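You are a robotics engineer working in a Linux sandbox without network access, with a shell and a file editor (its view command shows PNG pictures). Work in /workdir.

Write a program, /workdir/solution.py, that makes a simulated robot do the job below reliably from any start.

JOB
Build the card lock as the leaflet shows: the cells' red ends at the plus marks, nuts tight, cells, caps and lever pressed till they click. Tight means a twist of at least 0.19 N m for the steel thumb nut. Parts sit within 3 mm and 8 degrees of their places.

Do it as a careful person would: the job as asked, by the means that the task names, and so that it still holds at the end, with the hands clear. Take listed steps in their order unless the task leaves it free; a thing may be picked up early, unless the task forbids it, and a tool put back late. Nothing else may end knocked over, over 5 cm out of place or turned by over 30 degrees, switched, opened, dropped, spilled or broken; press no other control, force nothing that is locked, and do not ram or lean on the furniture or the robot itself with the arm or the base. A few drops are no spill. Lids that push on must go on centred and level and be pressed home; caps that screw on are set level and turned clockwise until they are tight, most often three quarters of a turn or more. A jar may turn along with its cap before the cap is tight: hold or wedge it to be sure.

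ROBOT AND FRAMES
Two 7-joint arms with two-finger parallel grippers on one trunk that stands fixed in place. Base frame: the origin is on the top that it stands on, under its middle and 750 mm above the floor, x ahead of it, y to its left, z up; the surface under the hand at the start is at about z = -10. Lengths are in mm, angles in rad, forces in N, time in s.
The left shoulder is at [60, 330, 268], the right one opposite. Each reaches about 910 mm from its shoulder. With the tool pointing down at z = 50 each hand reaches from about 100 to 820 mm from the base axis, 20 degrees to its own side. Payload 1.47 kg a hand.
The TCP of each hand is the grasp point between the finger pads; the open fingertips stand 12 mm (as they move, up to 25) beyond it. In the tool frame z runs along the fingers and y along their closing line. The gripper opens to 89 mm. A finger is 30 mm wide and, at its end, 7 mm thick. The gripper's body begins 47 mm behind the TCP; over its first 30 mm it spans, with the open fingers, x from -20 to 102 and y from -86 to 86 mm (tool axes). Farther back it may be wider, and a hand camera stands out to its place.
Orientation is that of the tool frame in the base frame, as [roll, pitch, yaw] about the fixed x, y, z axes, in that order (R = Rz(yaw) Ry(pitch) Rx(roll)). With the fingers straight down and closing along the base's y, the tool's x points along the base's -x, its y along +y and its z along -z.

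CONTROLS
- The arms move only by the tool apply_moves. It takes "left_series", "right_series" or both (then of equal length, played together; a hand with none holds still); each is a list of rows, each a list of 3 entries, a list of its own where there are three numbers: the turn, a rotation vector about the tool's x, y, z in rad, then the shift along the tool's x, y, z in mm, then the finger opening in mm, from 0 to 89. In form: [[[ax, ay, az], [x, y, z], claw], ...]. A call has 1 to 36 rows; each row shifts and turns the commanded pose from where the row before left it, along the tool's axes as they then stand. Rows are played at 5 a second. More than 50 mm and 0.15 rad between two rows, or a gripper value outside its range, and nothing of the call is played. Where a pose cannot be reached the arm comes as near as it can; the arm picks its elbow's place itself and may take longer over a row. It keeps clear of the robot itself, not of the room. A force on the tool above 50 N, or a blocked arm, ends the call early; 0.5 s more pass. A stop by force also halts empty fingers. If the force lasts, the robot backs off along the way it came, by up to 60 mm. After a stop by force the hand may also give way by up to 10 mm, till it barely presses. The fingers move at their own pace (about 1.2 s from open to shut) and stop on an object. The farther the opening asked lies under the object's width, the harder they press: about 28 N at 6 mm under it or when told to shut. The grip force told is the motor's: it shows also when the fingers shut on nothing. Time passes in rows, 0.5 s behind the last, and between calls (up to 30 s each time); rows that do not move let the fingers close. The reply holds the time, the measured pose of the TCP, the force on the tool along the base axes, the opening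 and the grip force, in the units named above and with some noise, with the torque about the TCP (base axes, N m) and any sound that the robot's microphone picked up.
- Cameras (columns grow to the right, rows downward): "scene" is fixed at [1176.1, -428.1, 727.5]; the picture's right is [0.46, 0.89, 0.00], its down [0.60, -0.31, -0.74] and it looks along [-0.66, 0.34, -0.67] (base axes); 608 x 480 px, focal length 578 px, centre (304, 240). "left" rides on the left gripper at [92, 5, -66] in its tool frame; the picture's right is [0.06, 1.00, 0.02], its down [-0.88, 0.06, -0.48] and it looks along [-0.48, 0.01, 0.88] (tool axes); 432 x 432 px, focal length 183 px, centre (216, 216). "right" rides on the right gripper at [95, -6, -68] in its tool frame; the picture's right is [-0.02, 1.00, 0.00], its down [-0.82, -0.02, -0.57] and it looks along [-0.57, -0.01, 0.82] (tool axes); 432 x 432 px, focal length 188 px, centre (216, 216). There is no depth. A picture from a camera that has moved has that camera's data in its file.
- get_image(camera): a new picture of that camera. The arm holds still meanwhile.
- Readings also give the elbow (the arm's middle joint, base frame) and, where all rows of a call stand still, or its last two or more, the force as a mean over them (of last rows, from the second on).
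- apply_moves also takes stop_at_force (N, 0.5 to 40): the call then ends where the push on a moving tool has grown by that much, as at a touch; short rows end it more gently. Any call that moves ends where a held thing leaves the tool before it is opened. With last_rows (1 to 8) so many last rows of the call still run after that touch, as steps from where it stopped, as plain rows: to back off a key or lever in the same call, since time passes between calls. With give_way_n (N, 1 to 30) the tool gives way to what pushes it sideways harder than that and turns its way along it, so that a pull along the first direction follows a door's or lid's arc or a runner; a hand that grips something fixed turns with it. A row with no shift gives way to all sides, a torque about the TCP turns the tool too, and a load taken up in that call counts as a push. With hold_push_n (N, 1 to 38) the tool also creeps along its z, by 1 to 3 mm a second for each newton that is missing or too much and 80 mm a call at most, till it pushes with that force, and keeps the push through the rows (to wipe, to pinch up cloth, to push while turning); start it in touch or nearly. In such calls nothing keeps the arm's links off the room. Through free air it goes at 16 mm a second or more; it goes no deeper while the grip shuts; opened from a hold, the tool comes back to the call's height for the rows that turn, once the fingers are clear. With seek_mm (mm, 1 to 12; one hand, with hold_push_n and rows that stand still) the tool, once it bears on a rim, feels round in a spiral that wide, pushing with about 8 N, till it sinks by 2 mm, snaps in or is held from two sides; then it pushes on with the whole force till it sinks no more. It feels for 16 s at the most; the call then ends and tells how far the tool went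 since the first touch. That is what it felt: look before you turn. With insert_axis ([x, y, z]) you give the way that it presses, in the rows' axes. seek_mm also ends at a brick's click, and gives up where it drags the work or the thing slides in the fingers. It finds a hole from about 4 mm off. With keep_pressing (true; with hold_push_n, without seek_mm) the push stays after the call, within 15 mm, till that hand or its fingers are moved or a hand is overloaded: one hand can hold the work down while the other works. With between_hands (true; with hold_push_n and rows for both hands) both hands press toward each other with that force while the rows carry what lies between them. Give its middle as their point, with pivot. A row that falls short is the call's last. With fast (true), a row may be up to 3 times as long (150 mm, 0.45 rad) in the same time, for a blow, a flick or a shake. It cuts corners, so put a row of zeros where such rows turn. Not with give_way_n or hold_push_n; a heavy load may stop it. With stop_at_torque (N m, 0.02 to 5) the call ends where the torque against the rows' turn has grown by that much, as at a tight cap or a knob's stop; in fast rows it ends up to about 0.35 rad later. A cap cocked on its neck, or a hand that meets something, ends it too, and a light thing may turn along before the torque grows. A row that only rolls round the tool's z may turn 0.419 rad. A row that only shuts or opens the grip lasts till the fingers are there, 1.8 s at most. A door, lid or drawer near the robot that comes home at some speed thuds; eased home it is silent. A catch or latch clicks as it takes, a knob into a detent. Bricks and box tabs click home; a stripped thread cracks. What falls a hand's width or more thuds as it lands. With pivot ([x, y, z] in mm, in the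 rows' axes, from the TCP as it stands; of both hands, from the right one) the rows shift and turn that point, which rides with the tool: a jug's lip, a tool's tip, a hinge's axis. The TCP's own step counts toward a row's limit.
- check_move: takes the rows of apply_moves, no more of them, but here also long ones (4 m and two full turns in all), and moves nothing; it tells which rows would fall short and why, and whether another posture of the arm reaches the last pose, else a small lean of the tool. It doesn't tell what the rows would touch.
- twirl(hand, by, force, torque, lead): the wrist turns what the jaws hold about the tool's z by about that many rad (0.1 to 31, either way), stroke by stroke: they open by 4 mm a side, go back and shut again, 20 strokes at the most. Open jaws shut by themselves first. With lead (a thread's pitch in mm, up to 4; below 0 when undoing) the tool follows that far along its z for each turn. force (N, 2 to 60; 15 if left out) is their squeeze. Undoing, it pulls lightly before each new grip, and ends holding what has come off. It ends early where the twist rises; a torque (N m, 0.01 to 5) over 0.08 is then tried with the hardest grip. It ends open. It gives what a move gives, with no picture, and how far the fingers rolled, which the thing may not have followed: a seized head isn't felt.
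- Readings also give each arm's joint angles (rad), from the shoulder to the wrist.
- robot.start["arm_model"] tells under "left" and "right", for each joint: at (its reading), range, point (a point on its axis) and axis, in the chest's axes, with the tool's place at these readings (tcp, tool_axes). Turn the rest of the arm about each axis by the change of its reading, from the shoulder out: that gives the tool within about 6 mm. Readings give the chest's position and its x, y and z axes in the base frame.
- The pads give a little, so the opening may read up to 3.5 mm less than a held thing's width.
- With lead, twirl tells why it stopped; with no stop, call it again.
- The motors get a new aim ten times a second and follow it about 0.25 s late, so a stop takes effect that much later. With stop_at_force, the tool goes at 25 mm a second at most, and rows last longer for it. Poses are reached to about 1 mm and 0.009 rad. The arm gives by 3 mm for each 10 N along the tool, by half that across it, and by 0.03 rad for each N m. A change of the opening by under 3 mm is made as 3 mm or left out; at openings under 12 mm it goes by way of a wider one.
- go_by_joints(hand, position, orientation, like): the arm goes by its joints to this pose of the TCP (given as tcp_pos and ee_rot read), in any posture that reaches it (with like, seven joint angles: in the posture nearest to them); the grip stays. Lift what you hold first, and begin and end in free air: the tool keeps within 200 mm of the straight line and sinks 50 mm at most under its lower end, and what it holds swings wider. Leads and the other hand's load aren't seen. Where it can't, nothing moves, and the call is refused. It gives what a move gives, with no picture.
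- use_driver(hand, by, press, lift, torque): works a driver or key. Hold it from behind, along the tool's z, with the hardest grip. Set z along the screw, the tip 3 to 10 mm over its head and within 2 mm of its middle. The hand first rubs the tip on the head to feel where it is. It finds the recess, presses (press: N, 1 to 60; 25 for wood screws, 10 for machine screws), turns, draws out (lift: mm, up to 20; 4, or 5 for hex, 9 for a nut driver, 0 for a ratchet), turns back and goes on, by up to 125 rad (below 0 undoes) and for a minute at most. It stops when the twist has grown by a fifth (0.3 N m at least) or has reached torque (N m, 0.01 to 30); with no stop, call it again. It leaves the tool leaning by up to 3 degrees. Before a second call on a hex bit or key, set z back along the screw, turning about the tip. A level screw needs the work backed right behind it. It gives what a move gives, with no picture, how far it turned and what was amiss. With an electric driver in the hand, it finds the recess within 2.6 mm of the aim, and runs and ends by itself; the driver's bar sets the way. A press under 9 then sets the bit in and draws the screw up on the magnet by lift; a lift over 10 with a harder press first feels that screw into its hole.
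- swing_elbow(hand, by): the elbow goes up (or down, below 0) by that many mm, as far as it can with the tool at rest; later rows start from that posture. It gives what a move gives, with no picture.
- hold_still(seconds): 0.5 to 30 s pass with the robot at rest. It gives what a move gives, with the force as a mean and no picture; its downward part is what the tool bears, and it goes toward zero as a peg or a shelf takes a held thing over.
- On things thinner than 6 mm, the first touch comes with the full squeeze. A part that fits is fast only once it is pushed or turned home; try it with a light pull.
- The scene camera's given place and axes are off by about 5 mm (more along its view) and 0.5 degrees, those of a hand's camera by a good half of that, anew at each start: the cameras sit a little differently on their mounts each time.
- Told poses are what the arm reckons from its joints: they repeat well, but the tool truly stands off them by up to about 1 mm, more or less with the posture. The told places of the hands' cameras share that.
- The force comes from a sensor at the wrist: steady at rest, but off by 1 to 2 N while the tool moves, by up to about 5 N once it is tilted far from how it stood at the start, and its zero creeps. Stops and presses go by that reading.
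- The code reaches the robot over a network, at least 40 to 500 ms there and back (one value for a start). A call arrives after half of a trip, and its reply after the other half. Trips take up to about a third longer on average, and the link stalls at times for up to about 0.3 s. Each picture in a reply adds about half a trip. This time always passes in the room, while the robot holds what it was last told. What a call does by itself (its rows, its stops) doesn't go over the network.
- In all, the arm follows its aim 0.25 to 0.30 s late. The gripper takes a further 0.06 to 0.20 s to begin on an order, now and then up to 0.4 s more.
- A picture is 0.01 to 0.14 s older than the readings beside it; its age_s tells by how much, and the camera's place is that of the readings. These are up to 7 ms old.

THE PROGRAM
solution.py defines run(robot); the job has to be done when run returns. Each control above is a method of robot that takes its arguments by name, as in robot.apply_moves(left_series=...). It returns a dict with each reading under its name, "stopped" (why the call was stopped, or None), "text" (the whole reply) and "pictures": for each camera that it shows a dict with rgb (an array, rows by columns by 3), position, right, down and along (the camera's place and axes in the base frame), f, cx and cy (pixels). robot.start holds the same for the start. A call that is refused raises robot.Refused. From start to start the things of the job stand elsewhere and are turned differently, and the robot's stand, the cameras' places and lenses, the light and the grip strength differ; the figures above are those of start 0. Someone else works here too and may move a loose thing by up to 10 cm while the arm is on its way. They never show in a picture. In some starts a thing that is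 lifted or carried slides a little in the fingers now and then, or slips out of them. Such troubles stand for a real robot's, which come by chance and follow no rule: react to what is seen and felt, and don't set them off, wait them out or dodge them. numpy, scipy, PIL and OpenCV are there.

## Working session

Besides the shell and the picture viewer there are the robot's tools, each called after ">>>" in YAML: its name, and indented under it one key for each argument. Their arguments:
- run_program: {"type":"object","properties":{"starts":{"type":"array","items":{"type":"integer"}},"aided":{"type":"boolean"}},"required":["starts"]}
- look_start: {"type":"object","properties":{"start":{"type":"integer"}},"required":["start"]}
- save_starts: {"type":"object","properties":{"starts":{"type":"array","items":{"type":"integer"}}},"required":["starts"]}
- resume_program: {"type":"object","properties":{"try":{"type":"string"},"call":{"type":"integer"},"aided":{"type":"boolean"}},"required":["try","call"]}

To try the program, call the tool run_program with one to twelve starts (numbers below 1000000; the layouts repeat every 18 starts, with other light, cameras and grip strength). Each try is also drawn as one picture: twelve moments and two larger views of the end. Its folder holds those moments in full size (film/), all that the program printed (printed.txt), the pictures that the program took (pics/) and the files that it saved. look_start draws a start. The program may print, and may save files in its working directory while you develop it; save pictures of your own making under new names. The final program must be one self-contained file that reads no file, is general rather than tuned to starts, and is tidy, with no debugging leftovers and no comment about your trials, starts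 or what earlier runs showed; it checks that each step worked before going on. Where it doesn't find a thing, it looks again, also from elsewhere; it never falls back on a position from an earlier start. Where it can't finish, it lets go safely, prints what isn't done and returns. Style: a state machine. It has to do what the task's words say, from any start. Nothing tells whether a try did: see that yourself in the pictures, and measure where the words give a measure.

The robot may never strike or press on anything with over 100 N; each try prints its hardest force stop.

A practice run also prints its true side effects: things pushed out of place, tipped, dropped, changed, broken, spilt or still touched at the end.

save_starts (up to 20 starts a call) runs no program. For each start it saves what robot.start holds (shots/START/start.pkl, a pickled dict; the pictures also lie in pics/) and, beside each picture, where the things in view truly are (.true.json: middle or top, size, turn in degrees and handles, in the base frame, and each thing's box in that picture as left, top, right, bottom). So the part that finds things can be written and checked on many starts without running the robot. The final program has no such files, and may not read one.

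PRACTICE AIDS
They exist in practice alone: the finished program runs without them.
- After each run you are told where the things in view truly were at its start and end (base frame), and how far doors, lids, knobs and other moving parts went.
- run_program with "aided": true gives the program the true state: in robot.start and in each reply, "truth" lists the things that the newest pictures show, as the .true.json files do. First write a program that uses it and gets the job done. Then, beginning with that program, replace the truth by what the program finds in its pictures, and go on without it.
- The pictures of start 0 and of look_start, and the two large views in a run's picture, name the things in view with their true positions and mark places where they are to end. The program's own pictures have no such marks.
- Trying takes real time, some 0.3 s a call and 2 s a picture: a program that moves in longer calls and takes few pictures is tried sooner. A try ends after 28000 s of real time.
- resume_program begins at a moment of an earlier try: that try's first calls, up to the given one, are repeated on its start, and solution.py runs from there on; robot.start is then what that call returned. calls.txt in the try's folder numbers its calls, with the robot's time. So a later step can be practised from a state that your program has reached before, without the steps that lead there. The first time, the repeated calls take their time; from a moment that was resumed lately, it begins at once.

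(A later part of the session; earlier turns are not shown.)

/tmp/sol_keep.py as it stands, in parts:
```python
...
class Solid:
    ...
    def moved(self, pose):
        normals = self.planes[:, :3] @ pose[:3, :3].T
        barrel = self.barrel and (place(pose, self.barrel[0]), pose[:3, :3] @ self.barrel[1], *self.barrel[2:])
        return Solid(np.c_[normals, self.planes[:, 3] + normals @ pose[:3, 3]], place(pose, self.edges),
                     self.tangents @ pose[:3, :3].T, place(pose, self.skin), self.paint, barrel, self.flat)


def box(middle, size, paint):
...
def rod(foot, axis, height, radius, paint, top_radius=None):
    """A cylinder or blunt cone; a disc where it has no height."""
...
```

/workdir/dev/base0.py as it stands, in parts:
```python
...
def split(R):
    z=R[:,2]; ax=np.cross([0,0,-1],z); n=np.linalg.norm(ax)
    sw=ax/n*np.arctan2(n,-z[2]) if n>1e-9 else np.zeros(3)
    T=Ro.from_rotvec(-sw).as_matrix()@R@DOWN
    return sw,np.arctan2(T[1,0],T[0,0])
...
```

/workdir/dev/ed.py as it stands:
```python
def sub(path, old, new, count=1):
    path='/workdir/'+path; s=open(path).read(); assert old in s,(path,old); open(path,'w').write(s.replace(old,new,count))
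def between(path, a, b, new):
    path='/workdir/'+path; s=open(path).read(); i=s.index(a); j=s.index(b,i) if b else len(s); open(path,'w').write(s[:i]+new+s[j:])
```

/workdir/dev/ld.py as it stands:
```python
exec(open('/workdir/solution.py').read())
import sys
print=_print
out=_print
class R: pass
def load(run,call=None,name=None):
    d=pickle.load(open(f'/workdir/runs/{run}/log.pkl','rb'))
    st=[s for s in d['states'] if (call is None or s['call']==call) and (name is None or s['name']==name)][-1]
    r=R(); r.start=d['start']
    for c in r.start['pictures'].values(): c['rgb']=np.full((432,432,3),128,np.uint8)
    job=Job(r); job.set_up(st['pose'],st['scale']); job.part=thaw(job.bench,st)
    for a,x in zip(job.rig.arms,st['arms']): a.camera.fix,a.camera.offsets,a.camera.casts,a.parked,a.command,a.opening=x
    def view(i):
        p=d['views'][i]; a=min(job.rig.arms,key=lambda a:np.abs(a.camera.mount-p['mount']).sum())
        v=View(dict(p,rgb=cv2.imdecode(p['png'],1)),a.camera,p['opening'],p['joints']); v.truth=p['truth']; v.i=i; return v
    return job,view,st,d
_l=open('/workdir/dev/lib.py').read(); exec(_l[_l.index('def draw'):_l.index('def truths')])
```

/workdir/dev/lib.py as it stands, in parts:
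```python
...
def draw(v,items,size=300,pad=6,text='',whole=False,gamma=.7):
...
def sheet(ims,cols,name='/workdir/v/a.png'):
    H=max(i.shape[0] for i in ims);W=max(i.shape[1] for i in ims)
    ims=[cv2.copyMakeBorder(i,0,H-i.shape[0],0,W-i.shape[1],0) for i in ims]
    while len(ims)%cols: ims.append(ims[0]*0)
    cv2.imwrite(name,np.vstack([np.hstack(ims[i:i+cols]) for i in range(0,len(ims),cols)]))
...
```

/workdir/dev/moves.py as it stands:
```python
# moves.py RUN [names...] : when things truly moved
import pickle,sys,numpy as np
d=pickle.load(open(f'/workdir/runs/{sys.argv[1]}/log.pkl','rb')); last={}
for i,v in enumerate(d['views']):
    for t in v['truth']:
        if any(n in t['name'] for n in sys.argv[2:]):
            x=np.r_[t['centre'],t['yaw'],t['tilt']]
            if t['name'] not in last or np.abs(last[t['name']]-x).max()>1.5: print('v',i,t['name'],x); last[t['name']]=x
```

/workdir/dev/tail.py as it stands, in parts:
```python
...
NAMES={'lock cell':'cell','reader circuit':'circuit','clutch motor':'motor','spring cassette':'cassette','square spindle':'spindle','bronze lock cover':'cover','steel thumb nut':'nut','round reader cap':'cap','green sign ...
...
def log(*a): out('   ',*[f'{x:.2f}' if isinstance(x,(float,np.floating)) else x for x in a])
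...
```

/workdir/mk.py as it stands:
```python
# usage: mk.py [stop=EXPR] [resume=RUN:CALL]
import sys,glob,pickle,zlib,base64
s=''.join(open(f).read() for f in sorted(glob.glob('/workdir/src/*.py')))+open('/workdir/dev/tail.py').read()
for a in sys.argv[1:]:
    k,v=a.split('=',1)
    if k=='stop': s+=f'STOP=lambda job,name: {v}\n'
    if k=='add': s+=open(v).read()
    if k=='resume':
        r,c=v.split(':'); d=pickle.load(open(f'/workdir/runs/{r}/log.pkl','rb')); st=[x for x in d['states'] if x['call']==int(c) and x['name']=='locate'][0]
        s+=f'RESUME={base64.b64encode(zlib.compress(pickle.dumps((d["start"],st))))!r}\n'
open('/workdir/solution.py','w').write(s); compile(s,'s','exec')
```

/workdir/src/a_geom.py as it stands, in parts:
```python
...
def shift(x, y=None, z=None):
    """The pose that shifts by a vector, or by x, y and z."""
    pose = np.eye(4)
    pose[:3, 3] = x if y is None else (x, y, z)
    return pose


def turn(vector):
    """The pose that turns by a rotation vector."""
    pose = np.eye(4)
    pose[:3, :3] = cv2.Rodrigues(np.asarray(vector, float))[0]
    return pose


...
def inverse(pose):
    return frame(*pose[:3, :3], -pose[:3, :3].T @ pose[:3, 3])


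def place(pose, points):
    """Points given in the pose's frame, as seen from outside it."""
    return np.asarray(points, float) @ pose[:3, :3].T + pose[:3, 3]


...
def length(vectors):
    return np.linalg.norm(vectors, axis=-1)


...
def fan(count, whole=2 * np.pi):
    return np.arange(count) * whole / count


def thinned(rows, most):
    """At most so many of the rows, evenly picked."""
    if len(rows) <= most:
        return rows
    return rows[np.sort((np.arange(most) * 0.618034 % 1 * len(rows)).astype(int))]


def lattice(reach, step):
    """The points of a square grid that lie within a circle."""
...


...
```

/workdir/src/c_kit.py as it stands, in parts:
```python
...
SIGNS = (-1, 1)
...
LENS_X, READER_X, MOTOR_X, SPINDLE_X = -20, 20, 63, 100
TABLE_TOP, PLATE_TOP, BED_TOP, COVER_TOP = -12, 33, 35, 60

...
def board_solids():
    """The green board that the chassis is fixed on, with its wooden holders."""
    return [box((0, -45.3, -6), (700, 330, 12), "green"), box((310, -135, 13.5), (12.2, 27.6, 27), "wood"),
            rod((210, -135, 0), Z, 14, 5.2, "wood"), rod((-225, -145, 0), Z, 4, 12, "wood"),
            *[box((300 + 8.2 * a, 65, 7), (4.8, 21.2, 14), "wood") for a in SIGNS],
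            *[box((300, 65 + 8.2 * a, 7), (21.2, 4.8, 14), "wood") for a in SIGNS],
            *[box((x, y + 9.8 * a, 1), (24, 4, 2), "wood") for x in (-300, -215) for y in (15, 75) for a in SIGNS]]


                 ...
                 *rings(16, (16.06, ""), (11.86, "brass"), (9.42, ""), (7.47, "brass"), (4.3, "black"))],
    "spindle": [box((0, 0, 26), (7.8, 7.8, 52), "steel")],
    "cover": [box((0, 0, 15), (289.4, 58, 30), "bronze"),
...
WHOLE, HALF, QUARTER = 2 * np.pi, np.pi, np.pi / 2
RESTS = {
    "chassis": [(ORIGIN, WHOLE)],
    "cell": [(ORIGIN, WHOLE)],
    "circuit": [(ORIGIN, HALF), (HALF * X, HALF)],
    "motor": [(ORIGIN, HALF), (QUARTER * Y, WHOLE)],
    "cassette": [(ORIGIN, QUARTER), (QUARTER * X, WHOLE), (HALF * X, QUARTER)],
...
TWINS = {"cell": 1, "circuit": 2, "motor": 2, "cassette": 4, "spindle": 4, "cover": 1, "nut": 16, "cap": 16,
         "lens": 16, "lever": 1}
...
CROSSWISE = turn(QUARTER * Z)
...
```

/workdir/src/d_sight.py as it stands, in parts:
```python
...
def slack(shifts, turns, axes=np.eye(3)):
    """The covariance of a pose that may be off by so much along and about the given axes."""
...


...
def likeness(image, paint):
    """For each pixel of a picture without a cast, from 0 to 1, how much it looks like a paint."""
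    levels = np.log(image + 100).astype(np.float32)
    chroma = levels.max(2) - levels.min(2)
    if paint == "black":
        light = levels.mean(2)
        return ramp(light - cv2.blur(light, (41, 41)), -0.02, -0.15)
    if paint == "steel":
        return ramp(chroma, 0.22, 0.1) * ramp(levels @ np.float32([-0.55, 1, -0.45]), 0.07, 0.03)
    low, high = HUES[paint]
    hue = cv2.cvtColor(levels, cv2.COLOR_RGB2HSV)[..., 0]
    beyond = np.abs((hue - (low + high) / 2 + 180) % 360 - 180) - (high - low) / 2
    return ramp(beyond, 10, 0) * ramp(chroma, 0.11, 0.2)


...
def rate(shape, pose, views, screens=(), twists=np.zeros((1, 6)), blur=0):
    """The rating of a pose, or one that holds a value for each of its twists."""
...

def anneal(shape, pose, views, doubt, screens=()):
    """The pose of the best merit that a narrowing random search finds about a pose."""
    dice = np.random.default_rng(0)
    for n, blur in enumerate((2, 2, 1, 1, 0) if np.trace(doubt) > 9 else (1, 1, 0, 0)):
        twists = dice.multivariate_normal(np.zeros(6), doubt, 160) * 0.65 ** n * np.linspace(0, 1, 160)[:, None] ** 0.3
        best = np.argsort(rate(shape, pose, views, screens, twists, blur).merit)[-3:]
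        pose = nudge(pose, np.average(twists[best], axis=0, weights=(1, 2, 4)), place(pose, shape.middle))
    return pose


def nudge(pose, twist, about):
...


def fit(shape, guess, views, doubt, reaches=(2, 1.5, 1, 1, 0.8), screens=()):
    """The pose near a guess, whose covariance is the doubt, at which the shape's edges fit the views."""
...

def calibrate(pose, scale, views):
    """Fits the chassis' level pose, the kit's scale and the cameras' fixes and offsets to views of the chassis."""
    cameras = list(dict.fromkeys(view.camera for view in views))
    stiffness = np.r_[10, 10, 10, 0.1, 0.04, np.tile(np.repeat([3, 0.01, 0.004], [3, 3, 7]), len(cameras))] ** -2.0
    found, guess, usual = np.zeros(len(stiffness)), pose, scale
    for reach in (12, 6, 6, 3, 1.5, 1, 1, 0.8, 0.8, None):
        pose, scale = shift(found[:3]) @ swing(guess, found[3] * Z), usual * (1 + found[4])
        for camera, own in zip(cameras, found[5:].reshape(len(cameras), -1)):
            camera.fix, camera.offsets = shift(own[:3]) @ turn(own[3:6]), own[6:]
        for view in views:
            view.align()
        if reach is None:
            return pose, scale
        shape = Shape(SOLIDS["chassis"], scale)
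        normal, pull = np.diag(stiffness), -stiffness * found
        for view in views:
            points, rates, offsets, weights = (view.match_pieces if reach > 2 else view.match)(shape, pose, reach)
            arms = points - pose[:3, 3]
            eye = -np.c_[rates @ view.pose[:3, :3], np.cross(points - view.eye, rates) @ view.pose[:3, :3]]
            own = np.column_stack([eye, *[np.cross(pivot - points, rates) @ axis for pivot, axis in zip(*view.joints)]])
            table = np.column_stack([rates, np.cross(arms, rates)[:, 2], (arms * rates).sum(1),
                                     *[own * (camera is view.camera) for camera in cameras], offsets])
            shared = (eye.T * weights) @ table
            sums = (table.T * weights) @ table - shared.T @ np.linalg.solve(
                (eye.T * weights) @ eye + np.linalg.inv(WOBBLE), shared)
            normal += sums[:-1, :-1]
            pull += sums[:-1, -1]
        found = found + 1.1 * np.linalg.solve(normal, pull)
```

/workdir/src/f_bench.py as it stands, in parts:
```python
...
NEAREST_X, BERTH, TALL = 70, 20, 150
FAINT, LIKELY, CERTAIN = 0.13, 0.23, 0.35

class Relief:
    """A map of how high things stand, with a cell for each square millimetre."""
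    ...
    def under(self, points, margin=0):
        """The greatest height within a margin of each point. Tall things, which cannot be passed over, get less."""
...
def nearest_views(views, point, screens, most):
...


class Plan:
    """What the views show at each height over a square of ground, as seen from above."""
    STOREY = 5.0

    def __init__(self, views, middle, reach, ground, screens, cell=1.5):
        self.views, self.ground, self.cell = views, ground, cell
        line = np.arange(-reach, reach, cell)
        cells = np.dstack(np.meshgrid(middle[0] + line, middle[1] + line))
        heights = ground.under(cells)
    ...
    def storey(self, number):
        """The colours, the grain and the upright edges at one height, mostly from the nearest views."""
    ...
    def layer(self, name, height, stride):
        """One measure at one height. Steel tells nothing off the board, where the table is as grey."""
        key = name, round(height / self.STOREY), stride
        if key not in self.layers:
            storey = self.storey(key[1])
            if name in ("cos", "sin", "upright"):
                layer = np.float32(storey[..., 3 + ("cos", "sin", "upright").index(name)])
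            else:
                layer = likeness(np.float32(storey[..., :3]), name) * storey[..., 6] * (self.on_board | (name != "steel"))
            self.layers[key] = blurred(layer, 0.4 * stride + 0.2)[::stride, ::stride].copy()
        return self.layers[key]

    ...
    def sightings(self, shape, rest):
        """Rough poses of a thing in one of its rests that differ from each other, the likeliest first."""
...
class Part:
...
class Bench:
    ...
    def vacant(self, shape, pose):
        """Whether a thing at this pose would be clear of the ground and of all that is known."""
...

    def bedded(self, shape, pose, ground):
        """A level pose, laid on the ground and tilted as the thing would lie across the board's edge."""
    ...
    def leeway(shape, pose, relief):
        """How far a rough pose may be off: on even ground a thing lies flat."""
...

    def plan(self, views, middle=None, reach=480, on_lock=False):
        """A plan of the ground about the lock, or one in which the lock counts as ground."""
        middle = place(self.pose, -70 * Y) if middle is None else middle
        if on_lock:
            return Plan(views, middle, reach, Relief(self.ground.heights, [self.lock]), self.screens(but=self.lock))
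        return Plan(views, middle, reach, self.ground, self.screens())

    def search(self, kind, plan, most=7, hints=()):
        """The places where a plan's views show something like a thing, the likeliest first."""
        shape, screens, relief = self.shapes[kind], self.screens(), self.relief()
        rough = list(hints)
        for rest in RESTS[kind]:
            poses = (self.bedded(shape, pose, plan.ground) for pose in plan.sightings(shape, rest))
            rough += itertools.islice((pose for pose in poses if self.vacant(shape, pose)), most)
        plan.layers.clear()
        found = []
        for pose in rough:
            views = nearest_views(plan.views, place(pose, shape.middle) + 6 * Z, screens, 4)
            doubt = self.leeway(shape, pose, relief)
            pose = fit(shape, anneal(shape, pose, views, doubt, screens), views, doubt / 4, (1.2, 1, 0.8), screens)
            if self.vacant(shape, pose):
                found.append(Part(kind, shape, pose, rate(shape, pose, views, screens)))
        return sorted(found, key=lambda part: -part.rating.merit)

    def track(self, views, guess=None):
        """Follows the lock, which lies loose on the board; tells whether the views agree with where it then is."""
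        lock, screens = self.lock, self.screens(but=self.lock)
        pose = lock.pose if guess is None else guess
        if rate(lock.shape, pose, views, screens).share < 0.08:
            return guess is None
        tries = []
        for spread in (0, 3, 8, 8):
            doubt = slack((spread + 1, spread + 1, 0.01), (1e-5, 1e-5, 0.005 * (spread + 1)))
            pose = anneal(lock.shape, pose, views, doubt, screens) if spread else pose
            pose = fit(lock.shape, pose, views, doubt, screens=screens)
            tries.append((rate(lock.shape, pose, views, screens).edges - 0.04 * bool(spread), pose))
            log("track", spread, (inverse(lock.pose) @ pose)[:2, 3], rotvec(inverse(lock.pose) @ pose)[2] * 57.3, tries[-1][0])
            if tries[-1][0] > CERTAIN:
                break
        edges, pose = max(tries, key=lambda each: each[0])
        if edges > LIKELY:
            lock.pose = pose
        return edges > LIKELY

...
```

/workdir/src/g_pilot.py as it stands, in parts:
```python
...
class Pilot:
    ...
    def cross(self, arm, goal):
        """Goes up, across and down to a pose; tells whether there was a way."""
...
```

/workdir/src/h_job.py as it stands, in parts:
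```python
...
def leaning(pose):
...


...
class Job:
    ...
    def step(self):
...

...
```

View /workdir/v/a.png

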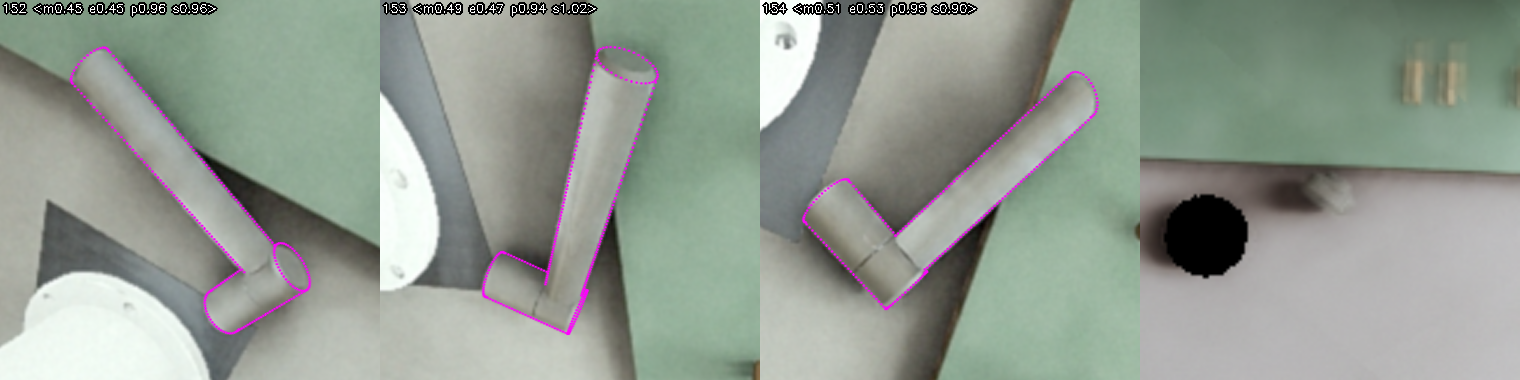

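```bash
cd /workdir && export OMP_NUM_THREADS=1; cat > /tmp/e.py <<'E'
exec(open('/workdir/dev/ed.py').read())
between('src/f_bench.py','    def plan(self, views','    def track(self','''    def plan(self, views, middle=None, reach=480, on_lock=False):
        """A plan of the ground about the lock, or one in which the lock counts as ground."""
        middle = place(self.pose, -70 * Y) if middle is None else middle
        ground = Relief(self.ground.heights, [self.lock]) if on_lock else self.ground
        things = self.things(but=self.lock if on_lock else None)
        return Plan(views, middle, reach, ground, [(part.shape, part.pose) for part in things if part.kind != "board"])

    def search(self, kind, plan, most=5, hints=()):
        """The places where a plan's views show something like a thing, the likeliest first."""
        shape, rough = self.shapes[kind], list(hints)
        for rest in RESTS[kind]:
            poses = (self.bedded(shape, pose, plan.ground) for pose in plan.sightings(shape, rest))
            rough += itertools.islice((pose for pose in poses if self.vacant(shape, pose)), most)
        plan.layers.clear()
        found, spots = self.refined(kind, plan.views, rough), []
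        for part in found[:3]:
            if FAINT < part.rating.merit < PLAIN and all(length(part.middle - spot) > 20 for spot in spots):
                found += self.refined(kind, plan.views, self.rummage(kind, plan, part.middle))
            spots.append(part.middle)
        return sorted(found, key=lambda part: -part.rating.merit)

    def rummage(self, kind, plan, spot):
        """The best rough poses of a thing near a spot, from trying all its rests, turns and places in the pictures."""
        shape, screens, tries = self.shapes[kind], self.screens(), []
        views, slides = nearest_views(plan.views, spot + 6 * Z, screens, 3), lattice(30, 2.5)
        for tip, period in RESTS[kind]:
            for yaw in fan(int(period * min(shape.radius, 50) / 4) + 1, period):
                pose = self.bedded(shape, shift(spot) @ turn(yaw * Z) @ turn(tip) @ shift(-shape.middle), plan.ground)
                points = place(pose, thinned(shape.hull, 100))
                lifts = (plan.ground.under(points[:, :2] + slides[:, None]) - points[:, 2]).max(1)
                twists = np.c_[slides, lifts, np.zeros((len(slides), 3))]
                merits = rate(shape, pose, views, screens, twists, 1).merit
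                tries.append((merits.max(), shift(twists[merits.argmax(), :3]) @ pose))
        poses = (pose for _, pose in sorted(tries, key=lambda each: -each[0]) if self.vacant(shape, pose))
        return list(itertools.islice(poses, 6))

    def refined(self, kind, views, poses):
        """The things that are fitted from rough poses, the likeliest first."""
        shape, screens, relief, found = self.shapes[kind], self.screens(), self.relief(), []
        for pose in poses:
            near = nearest_views(views, place(pose, shape.middle) + 6 * Z, screens, 4)
            doubt = self.leeway(shape, pose, relief)
            pose = fit(shape, anneal(shape, pose, near, doubt, screens), near, doubt / 4, (1.2, 1, 0.8), screens)
            if self.vacant(shape, pose):
                found.append(Part(kind, shape, pose, rate(shape, pose, near, screens)))
        return sorted(found, key=lambda part: -part.rating.merit)

''')
sub('src/f_bench.py','FAINT, LIKELY, CERTAIN = 0.13, 0.23, 0.35','FAINT, LIKELY, CERTAIN, PLAIN = 0.13, 0.23, 0.35, 0.42')
E
python /tmp/e.py; python mk.py; cat > dev/tfind.py <<'E'
exec(open('/workdir/dev/ld.py').read())
def show(found,v,n=3):
    for p in found[:n]:
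        T=[t for t in v.truth if NAMES.get(t['name'])==p.kind]
        print('  ',p.kind,p.middle.round(),p.pose[:3,2],p.rating,'err',T and min(length(p.middle-t['centre']) for t in T).round(1))
def distinct(f):
    o=[]
    for p in f:
        if all(length(p.middle-q.middle)>3 for q in o): o.append(p)
    return o
for run,call,name,kind,vs,at in (('024_start3',805,'recover','nut',(143,144,145),(309,341,10)),('024_start4',689,'locate','spindle',(147,148,149),(419,-203,35)),('024_start2',902,'recover','lever',(152,153,154),(208,-352,19))):
    job,view,st,d=load(run,call,name); b=job.bench; vs=[view(i) for i in vs]
    t=time.time(); f=b.search(kind,b.plan(vs,np.array(at),b.shapes[kind].radius+20),3); print(run,time.time()-t); show(distinct(f),vs[0],2)
for run,call,kind in (('024_start13',760,'nut'),('024_start13',892,'nut'),('024_start3',914,'nut'),('024_start4',538,'spindle'),('024_start4',678,'spindle')):
    job,view,st,d=load(run,call,'locate'); b=job.bench; s0=[s for s in d['states'] if s['name']=='survey' and s['call']<call][-1]
    vs=[view(i) for i in range(s0['nview'],st['nview'])]; b.parts=[p for p in b.parts if p.kind!=kind]
    t=time.time(); f=b.search(kind,b.plan(vs)); print(run,call,len(vs),time.time()-t); vs[0].truth=sum((v.truth for v in vs),[]); show(distinct(f),vs[0],3)
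E
python dev/tfind.py
```

```text
024_start3 2.163489580154419
   nut [309. 341.  10.] [-0.73  0.68  0.01] <m0.42 e0.39 p0.97 s1.26> err 0.5
   nut [304. 345.  10.] [ 0.75 -0.67  0.  ] <m0.29 e0.27 p0.90 s1.30> err 5.7
024_start4 0.7690234184265137
   spindle [ 464. -241.   34.] [ 0.13 -0.01  0.99] <m0.10 e0.10 p0.75 s0.96> err 56.6
   spindle [ 416. -204.   35.] [-0.07 -0.36  0.93] <m0.05 e0.06 p0.68 s0.92> err 8.1
024_start2 14.537021160125732
   lever [ 185. -343.   17.] [ 0.91 -0.41 -0.03] <m0.51 e0.51 p0.98 s0.96> err 0.8
   lever [ 208. -353.   18.] [-0.91  0.41 -0.05] <m0.34 e0.34 p0.94 s0.97> err 24.9
024_start13 760 22 13.708699703216553
   nut [221. 312.  15.] [ 0.04 -0.99  0.1 ] <m0.23 e0.23 p0.67 s1.54> err 138.5
   nut [199. 274.  17.] [-0.96 -0.08  0.25] <m0.21 e0.20 p0.79 s1.31> err 167.6
   nut [200. 264.  21.] [-0.97  0.01  0.26] <m0.20 e0.19 p0.86 s1.31> err 170.1
024_start13 892 28 15.409208297729492
   nut [359. 323.  11.] [-0.64  0.77  0.02] <m0.33 e0.31 p0.85 s1.29> err 1.1
   nut [337. 321.   5.] [-0.31  0.12  0.94] <m0.24 e0.23 p0.91 s1.03> err 22.7
   nut [340. 327.  11.] [-0.06  1.   -0.  ] <m0.18 e0.17 p0.82 s1.39> err 19.4
024_start3 914 30 14.729634761810303
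   nut [308. 340.  10.] [-0.75  0.67  0.01] <m0.42 e0.40 p0.94 s1.36> err 0.9
   nut [304. 344.  10.] [ 0.74 -0.67  0.01] <m0.32 e0.31 p0.84 s1.21> err 5.7
   nut [317. 315.  14.] [ 0.05 -1.    0.06] <m0.26 e0.25 p0.87 s1.16> err 27.9
024_start4 538 24 15.441891193389893
   spindle [372. 224.  15.] [ 1.   -0.05 -0.06] <m0.17 e0.22 p0.52 s1.02> err 438.6
   spindle [385. 223.  14.] [ 1.   -0.05 -0.04] <m0.13 e0.19 p0.51 s0.88> err 436.8
   spindle [346. 222.  33.] [ 0.2  -0.07  0.98] <m0.12 e0.25 p0.32 s0.82> err 439.5
024_start4 678 24 11.76862359046936
   spindle [ 423. -221.   38.] [-0.36  0.48  0.8 ] <m0.10 e0.10 p0.70 s1.00> err 13.1
   spindle [ 427. -194.   33.] [0.34 0.17 0.93] <m0.08 e0.09 p0.70 s0.86> err 22.1
   spindle [ 405. -219.   36.] [0.43 0.34 0.83] <m0.08 e0.09 p0.71 s0.90> err 12.5
```

```bash
cd /workdir && export OMP_NUM_THREADS=1; cat > /tmp/a.py <<'E'
exec(open('/workdir/dev/ld.py').read())
job,view,st,d=load('024_start4',689,'locate')
b=job.bench; sh=b.shapes['spindle']; T=shift(415,-212,33.7)@turn(np.radians(-101)*Z)@shift(-sh.middle)
vs=[view(i) for i in (147,148,149)]; sc=b.screens()
print(b.vacant(sh,T),rate(sh,T,vs,sc)); F=fit(sh,T,vs,slack(1,.05),screens=sc); print(place(F,sh.middle),F[:3,2],rate(sh,F,vs,sc),b.vacant(sh,F))
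pl=b.plan(vs,np.array((419,-203,35)),45)
for P in itertools.islice(pl.sightings(sh,RESTS['spindle'][0]),3):
    P=b.bedded(sh,P,pl.ground); print(P[:3,3],b.vacant(sh,P),rate(sh,P,vs,sc))
for P in b.rummage('spindle',pl,np.array((419,-203,35.))): print(P[:3,3],P[:3,2],rate(sh,P,vs,sc),[(p.middle,p.rating) for p in b.refined('spindle',vs,[P])])
print([(p.middle,p.rating) for p in b.refined('spindle',vs,[T])])
E
python /tmp/a.py
```

```text
True <m0.29 e0.36 p0.56 s0.80>
[ 414.74 -211.77   33.48] [ 0.01 -0.    1.  ] <m0.33 e0.40 p0.57 s0.80> True
[ 419.   -200.      9.53] True <m-0.02 e0.03 p0.54 s0.84>
[ 404.   -224.      9.53] True <m-0.06 e-0.01 p0.51 s0.86>
[ 458.   -239.      9.52] True <m0.00 e0.03 p0.59 s0.82>
[ 414.   -213.      9.53] [0. 0. 1.] <m0.17 e0.23 p0.55 s0.80> [(array([ 414.49, -211.91,   33.48]), <m0.33 e0.40 p0.57 s0.80>)]
[ 414.   -210.5     9.53] [0. 0. 1.] <m0.14 e0.20 p0.56 s0.79> [(array([ 414.49, -211.96,   33.5 ]), <m0.33 e0.40 p0.57 s0.80>)]
[ 414.   -210.5     9.53] [0. 0. 1.] <m0.14 e0.20 p0.57 s0.80> [(array([ 414.52, -212.  ,   33.52]), <m0.33 e0.40 p0.56 s0.80>)]
[ 414.   -210.5     9.53] [0. 0. 1.] <m0.14 e0.20 p0.57 s0.78> [(array([ 415.42, -211.09,   33.89]), <m0.28 e0.34 p0.58 s0.80>)]
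[ 414.   -213.      9.53] [0. 0. 1.] <m0.14 e0.20 p0.55 s0.81> [(array([ 414.3 , -212.  ,   33.98]), <m0.23 e0.29 p0.57 s0.81>)]
[ 414.   -210.5     9.53] [0. 0. 1.] <m0.11 e0.16 p0.57 s0.79> [(array([ 414.63, -208.91,   35.27]), <m0.18 e0.21 p0.62 s0.86>)]
[(array([ 414.98, -211.72,   33.47]), <m0.33 e0.40 p0.56 s0.80>)]
```

```bash
cd /workdir && export OMP_NUM_THREADS=1; cat > /tmp/a.py <<'E'
import pickle
for r in '022_start6 022_start9 022_start17 024_start1 024_start5 024_start11'.split():
    d=pickle.load(open(f'/workdir/runs/{r}/log.pkl','rb'))
    for v in (d['views'][-3],d['views'][-1]):
        print(r,[(t['name'].split()[-1],t['yaw'],t['tilt']) for t in v['truth'] if t['name'].split()[-1] in('lever','spindle','cassette','chassis')])
print(v['truth'][-3:])
E
python /tmp/a.py; python dev/moves.py 024_start2 lever spindle chassis| sed -n '8,24p'
```

```text
022_start6 [('cassette', -97.0, 0), ('spindle', -7.0, 0), ('lever', -96.0, 1), ('chassis', -97.0, 0)]
022_start6 [('cassette', -97.0, 0), ('spindle', -7.0, 0), ('lever', -96.0, 0), ('chassis', -97.0, 0)]
022_start9 [('cassette', 84.0, 0), ('spindle', 175.0, 0), ('lever', -95.0, 2), ('chassis', -96.0, 0)]
022_start9 [('cassette', 84.0, 0), ('spindle', 174.0, 1), ('lever', -95.0, 0), ('chassis', -96.0, 0)]
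022_start17 [('cassette', -5.0, 0), ('spindle', 85.0, 0), ('lever', -95.0, 1), ('chassis', -95.0, 0)]
022_start17 [('cassette', -5.0, 0), ('spindle', 85.0, 0), ('lever', -94.0, 0), ('chassis', -95.0, 0)]
024_start1 [('cassette', 0.0, 0), ('spindle', -90.0, 0), ('lever', -90.0, 1), ('chassis', -90.0, 0)]
024_start1 [('cassette', 0.0, 0), ('spindle', -89.0, 2), ('lever', -84.0, 0), ('chassis', -90.0, 0)]
024_start5 [('cassette', 179.0, 0), ('spindle', -1.0, 0), ('lever', -92.0, 0), ('chassis', -91.0, 0)]
024_start5 [('cassette', 179.0, 0), ('spindle', -2.0, 0), ('lever', -92.0, 0), ('chassis', -91.0, 0)]
024_start11 [('spindle', -174.0, 0), ('lever', -85.0, 0), ('chassis', -84.0, 0)]
024_start11 [('spindle', -174.0, 0), ('lever', -75.0, 0), ('chassis', -84.0, 0)]
[{'name': 'lock chassis', 'centre': [378.0, 107.0, 41.0], 'size': [314.0, 88.0, 76.0], 'yaw': -84.0, 'tilt': 0, 'foot_top_z': [4.0, 79.0]}, {'name': 'card lock board', 'centre': [333.0, 103.0, 11.0], 'size': [687.0, 324.0, 38.0], 'yaw': -84.0, 'tilt': 0, 'foot_top_z': [-8.0, 30.0]}, {'name': 'card lock leaflet', 'centre': [635.0, 63.0, 115.0], 'size': [391.0, 179.0, 247.0], 'yaw': -85.0, 'tilt': 0, 'foot_top_z': [-8.0, 239.0]}]
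v 132 door lever [ 186. -342.   17. -114.   90.]
v 175 door lever [ 186. -341.   37. -113.   90.]
v 176 door lever [ 361. -206.  139.  -87.    1.]
v 177 door lever [ 361. -206.  122.  -87.    1.]
v 178 square spindle [ 403. -202.   70.  -88.   13.]
v 178 door lever [ 352. -205.   80.  -86.   19.]
v 183 door lever [ 352. -199.   80.  -94.   18.]
v 191 square spindle [ 424. -203.   69.  -84.   12.]
v 191 door lever [ 372. -198.   81.  -95.   17.]
v 191 lock chassis [ 413. -107.   49.  -82.    0.]
v 192 square spindle [ 429. -205.   69.  -81.    0.]
v 192 door lever [ 391. -177.   90. -127.    4.]
v 192 lock chassis [ 415. -108.   49.  -82.    0.]
v 193 square spindle [ 455. -211.   69.  -72.    2.]
v 193 door lever [ 409. -196.   88. -109.    8.]
v 193 lock chassis [ 437. -115.   49.  -79.    0.]
v 194 square spindle [ 525. -208.   69.  -66.    3.]
```

```bash
cd /workdir && export OMP_NUM_THREADS=1; cat > /tmp/e.py <<'E'
exec(open('/workdir/dev/ed.py').read())
between('src/f_bench.py','    def search(self, kind','    def track(self','''    def search(self, kind, plan, most, hints=()):
        """The places where a plan's views show something like a thing, the likeliest first."""
        shape, rough = self.shapes[kind], list(hints)
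        if kind in HOLDERS:
            rough.append(self.pose @ shift(np.multiply(HOLDERS[kind], self.scale)) @ CROSSWISE)
        for rest in RESTS[kind]:
            poses = (self.bedded(shape, pose, plan.ground) for pose in plan.sightings(shape, rest))
            rough += itertools.islice((pose for pose in poses if self.vacant(shape, pose)), most)
        plan.layers.clear()
        found, spots = self.refined(kind, plan.views, rough), []
        for part in list(found):
            if len(spots) < most / 2 and all(length(part.middle - spot) > 25 for spot in spots):
                spots.append(part.middle)
                if FAINT < part.rating.merit < PLAIN and (found[0].rating.merit < PLAIN or kind == "nut"):
                    found += self.refined(kind, plan.views, self.rummage(kind, plan, part.middle))
        return sorted(found, key=lambda part: -part.rating.merit)

    def rummage(self, kind, plan, spot):
        """The best rough poses of a thing near a spot, from trying all its rests, turns and places in the pictures."""
        shape, screens, tries = self.shapes[kind], self.screens(), []
        slides = lattice(30, 2.5)
        for tip, period in RESTS[kind]:
            for yaw in fine_fan(shape, period):
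                pose = self.bedded(shape, shift(spot) @ turn(yaw * Z) @ turn(tip) @ shift(-shape.middle), plan.ground)
                points = place(pose, thinned(shape.hull, 100))
                lifts = (plan.ground.under(points[:, :2] + slides[:, None]) - points[:, 2]).max(1)
                tries.append((pose, np.c_[slides, lifts, np.zeros((len(slides), 3))]))
        poses = ranked(shape, tries, nearest_views(plan.views, spot + 6 * Z, screens, 3), screens)
        return itertools.islice((pose for pose in poses if self.vacant(shape, pose)), 6)

    def refined(self, kind, views, poses):
        """The things that are fitted from rough poses, the likeliest first."""
        shape, screens, relief, found = self.shapes[kind], self.screens(), self.relief(), []
        for pose in poses:
            near = nearest_views(views, place(pose, shape.middle) + 6 * Z, screens, 4)
            found.append(Part(kind, shape, *refine(shape, pose, near, self.leeway(shape, pose, relief), screens)))
        return sorted((part for part in found if self.vacant(shape, part.pose)), key=lambda part: -part.rating.merit)

    def caught(self, step, views, but=None):
        """A step's part as the views show it best in or on its seat, where it may be askew."""
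        shape, seat, screens = self.shapes[step.kind], self.seat(step), self.screens(but)
        dice, tries, tip = np.random.default_rng(0), [], min(0.17, 10 / shape.radius)
        for yaw in fine_fan(shape, WHOLE / TWINS[step.kind]):
            pose, tips = seat @ turn(yaw * Z), dice.normal(size=(500, 3)) * (tip, tip, 0.02)
            shifts = np.c_[dice.normal(size=(500, 2)), step.rim * dice.random(500) ** 2]
            tries.append((pose, np.c_[shifts + np.cross(tips, pose[:3, :3] @ shape.middle + 10 * Z), tips]))
        found = [Part(step.kind, shape, *refine(shape, pose, views, slack(2, 3 / shape.radius), screens))
                 for pose in (seat, *ranked(shape, tries, views, screens)[:5])]
        return max(found, key=lambda part: part.rating.edges * min(1, 2 * part.rating.share))

''')
sub('src/f_bench.py','''class Plan:''','''def fine_fan(shape, period):
    return fan(int(period * min(shape.radius, 50) / 4) + 1, period)


class Plan:''')
sub('src/d_sight.py','''def anneal(''','''def ranked(shape, tries, views, screens):
    """For each try, a pose and its twists, the best of these poses; the likeliest first."""
    found = []
    for pose, twists in tries:
        merits = rate(shape, pose, views, screens, twists, 1).merit
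        found.append((merits.max(), nudge(pose, twists[merits.argmax()], place(pose, shape.middle))))
    return [pose for _, pose in sorted(found, key=lambda each: -each[0])]


def anneal(''')
sub('src/d_sight.py','''def calibrate(''','''def refine(shape, pose, views, doubt, screens):
    """The pose that fits the views best near a rough one, and its rating."""
    pose = fit(shape, anneal(shape, pose, views, doubt, screens), views, doubt / 4, (1.2, 1, 0.8), screens)
    return pose, rate(shape, pose, views, screens)


def calibrate(''')
sub('src/d_sight.py','''    if paint == "steel":
''','''    if paint == "polished":
        return 0.4 + 0.6 * likeness(image, "steel")
    if paint == "steel":
''')
sub('src/c_kit.py','(7.8, 7.8, 52), "steel")','(7.8, 7.8, 52), "polished")')
sub('src/f_bench.py','''                layer = likeness(np.float32(storey[..., :3]), name) * storey[..., 6] * (self.on_board | (name != "steel"))
''','''                layer = likeness(np.float32(storey[..., :3]), name) * storey[..., 6]
                layer *= np.maximum(self.on_board, {"steel": 0, "polished": 0.4}.get(name, 1))
''')
sub('src/c_kit.py','''TABLE_TOP, PLATE_TOP,''','''HOLDERS = {"spindle": (300, 65, 0), "lever": (210, -135, 0), "lens": (-225, -145, 0)}
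TABLE_TOP, PLATE_TOP,''')
sub('src/c_kit.py','''rod((210, -135, 0), Z, 14, 5.2, "wood"), rod((-225, -145, 0), Z, 4, 12, "wood"),
            *[box((300 + 8.2 * a, 65, 7), (4.8, 21.2, 14), "wood") for a in SIGNS],
            *[box((300, 65 + 8.2 * a, 7), (21.2, 4.8, 14), "wood") for a in SIGNS],''','''rod(HOLDERS["lever"], Z, 14, 5.2, "wood"), rod(HOLDERS["lens"], Z, 4, 12, "wood"),
            *[box((8.2, 0, 7), (4.8, 21.2, 14), "wood").moved(shift(HOLDERS["spindle"]) @ turn(yaw * Z)) for yaw in fan(4)],''')
E
python /tmp/e.py; python mk.py; cat > /tmp/a.py <<'E'
exec(open('/workdir/dev/ld.py').read())
ims=[]
for run,call,name,vs in (('024_start0',1029,'choose_grasp',(175,176)),('024_start2',1019,'locate',(178,179)),('024_start2',1030,'recover',(180,181,182)),('024_start2',1148,'recover',(209,210,211)),('024_start11',None,'inspect',(-2,-1)),('024_start1',None,'inspect',(-2,-1))):
    job,view,st,d=load(run,call,name); b=job.bench; vs=[view(i) for i in vs]; b.track(vs)
    t=time.time(); p=b.caught(job.step,vs,job.part); T=[t for t in vs[-1].truth if 'lever' in t['name']][0]
    print(run,round(time.time()-t),p.rating,p.middle-T['centre'],round(np.degrees(leaning(p.pose))),T['tilt'],round(np.degrees(np.arctan2(p.pose[1,0],p.pose[0,0]))),T['yaw'],(inverse(b.seat(job.step))@p.pose)[:3,3])
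    ims.append(draw(vs[0],[(p.shape,p.pose)],260,20))
sheet(ims,6)
E
python /tmp/a.py; sed -i 's/b.plan(vs))/b.plan(vs),8)/' dev/tfind.py; python dev/tfind.py
```

```text
    track 0 [-0.01  0.04] 0.04 0.48
024_start0 1 <m0.54 e0.54 p0.87 s0.95> [0.16 1.05 0.44] 16 17 3 3.0 [-0.32 -2.95  2.62]
    track 0 [0.04 0.02] -0.01 0.47
024_start2 1 <m0.59 e0.60 p0.85 s0.97> [ 0.25  0.33 -0.31] 18 19 -86 -86.0 [-0.76 -4.33  2.06]
    track 0 [ 0.12 -0.09] 0.01 0.43
024_start2 2 <m0.52 e0.53 p0.82 s0.92> [0.57 0.55 0.4 ] 18 19 -86 -86.0 [-1.2  -3.84  3.24]
    track 0 [-0.07 -0.04] 0.03 0.01
    track 3 [-10.44  12.16] 0.03 -0.02
    track 8 [-15.27  23.26] -4.11 -0.00
    track 8 [-15.17  23.34] -4.19 -0.01
024_start2 2 <m0.01 e0.08 p0.44 s0.85> [-106.3     1.55   39.53] 35 8 -14 -52.0 [-5.92 -2.63 37.57]
    track 0 [-0.14 -0.65] -0.03 0.45
024_start11 1 <m0.52 e0.53 p0.75 s0.93> [ 0.55 -0.33  0.95] 1 0 -75 -75.0 [0.73 0.82 1.35]
    track 0 [-0.37 -0.67] 0.09 0.46
024_start1 1 <m0.46 e0.49 p0.91 s0.79> [1.05 0.15 1.26] 1 0 -84 -84.0 [ 0.94 -1.44  0.56]
024_start3 2.4751718044281006
   nut [309. 341.  10.] [-0.73  0.68  0.01] <m0.42 e0.39 p0.97 s1.26> err 0.5
   nut [304. 345.  10.] [ 0.75 -0.67  0.  ] <m0.29 e0.27 p0.90 s1.30> err 5.7
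024_start4 2.6453285217285156
   spindle [ 415. -212.   34.] [ 0.01 -0.    1.  ] <m0.38 e0.41 p0.74 s0.80> err 0.7
   spindle [ 460. -241.   32.] [-0.06 -0.2   0.98] <m0.23 e0.23 p0.83 s0.92> err 53.7
024_start2 17.191531658172607
   lever [ 185. -343.   17.] [ 0.91 -0.41 -0.03] <m0.51 e0.51 p0.98 s0.96> err 0.8
   lever [ 208. -353.   18.] [-0.91  0.41 -0.05] <m0.34 e0.34 p0.94 s0.97> err 24.9
024_start13 760 22 19.909490823745728
   nut [359. 323.  10.] [-0.66  0.75  0.01] <m0.30 e0.28 p0.85 s1.31> err 0.7
   nut [221. 312.  15.] [ 0.04 -0.99  0.1 ] <m0.23 e0.23 p0.67 s1.54> err 138.5
   nut [340. 322.   8.] [0.53 0.12 0.84] <m0.23 e0.22 p0.91 s1.03> err 19.6
024_start13 892 28 17.007123708724976
   nut [359. 323.  11.] [-0.64  0.77  0.02] <m0.33 e0.31 p0.85 s1.29> err 1.1
   nut [337. 321.   5.] [-0.31  0.12  0.94] <m0.24 e0.23 p0.91 s1.03> err 22.7
   nut [340. 327.  11.] [-0.06  1.   -0.  ] <m0.18 e0.17 p0.82 s1.39> err 19.4
024_start3 914 30 16.474147081375122
   nut [308. 340.  10.] [-0.75  0.67  0.01] <m0.42 e0.40 p0.94 s1.36> err 0.9
   nut [304. 344.  10.] [ 0.74 -0.67  0.01] <m0.32 e0.31 p0.84 s1.21> err 5.7
   nut [317. 315.  14.] [ 0.05 -1.    0.06] <m0.26 e0.25 p0.87 s1.16> err 27.9
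024_start4 538 24 18.31577229499817
   spindle [ 414. -212.   33.] [ 0.01 -0.02  1.  ] <m0.36 e0.40 p0.67 s0.79> err 0.8
   spindle [310. -44.  13.] [-0.16 -0.99 -0.  ] <m0.16 e0.18 p0.73 s0.72> err 199.0
   spindle [375. 337.  19.] [ 0.03 -0.88  0.48] <m0.15 e0.17 p0.62 s1.02> err 550.9
024_start4 678 24 12.96966552734375
   spindle [ 415. -212.   33.] [-0.01 -0.01  1.  ] <m0.38 e0.44 p0.76 s0.68> err 0.6
   spindle [ 430. -198.   35.] [0.3  0.56 0.78] <m0.10 e0.10 p0.75 s0.82> err 20.7
   spindle [312.   9.  13.] [-0.02 -1.   -0.01] <m0.08 e0.08 p0.77 s1.00> err 244.6
```

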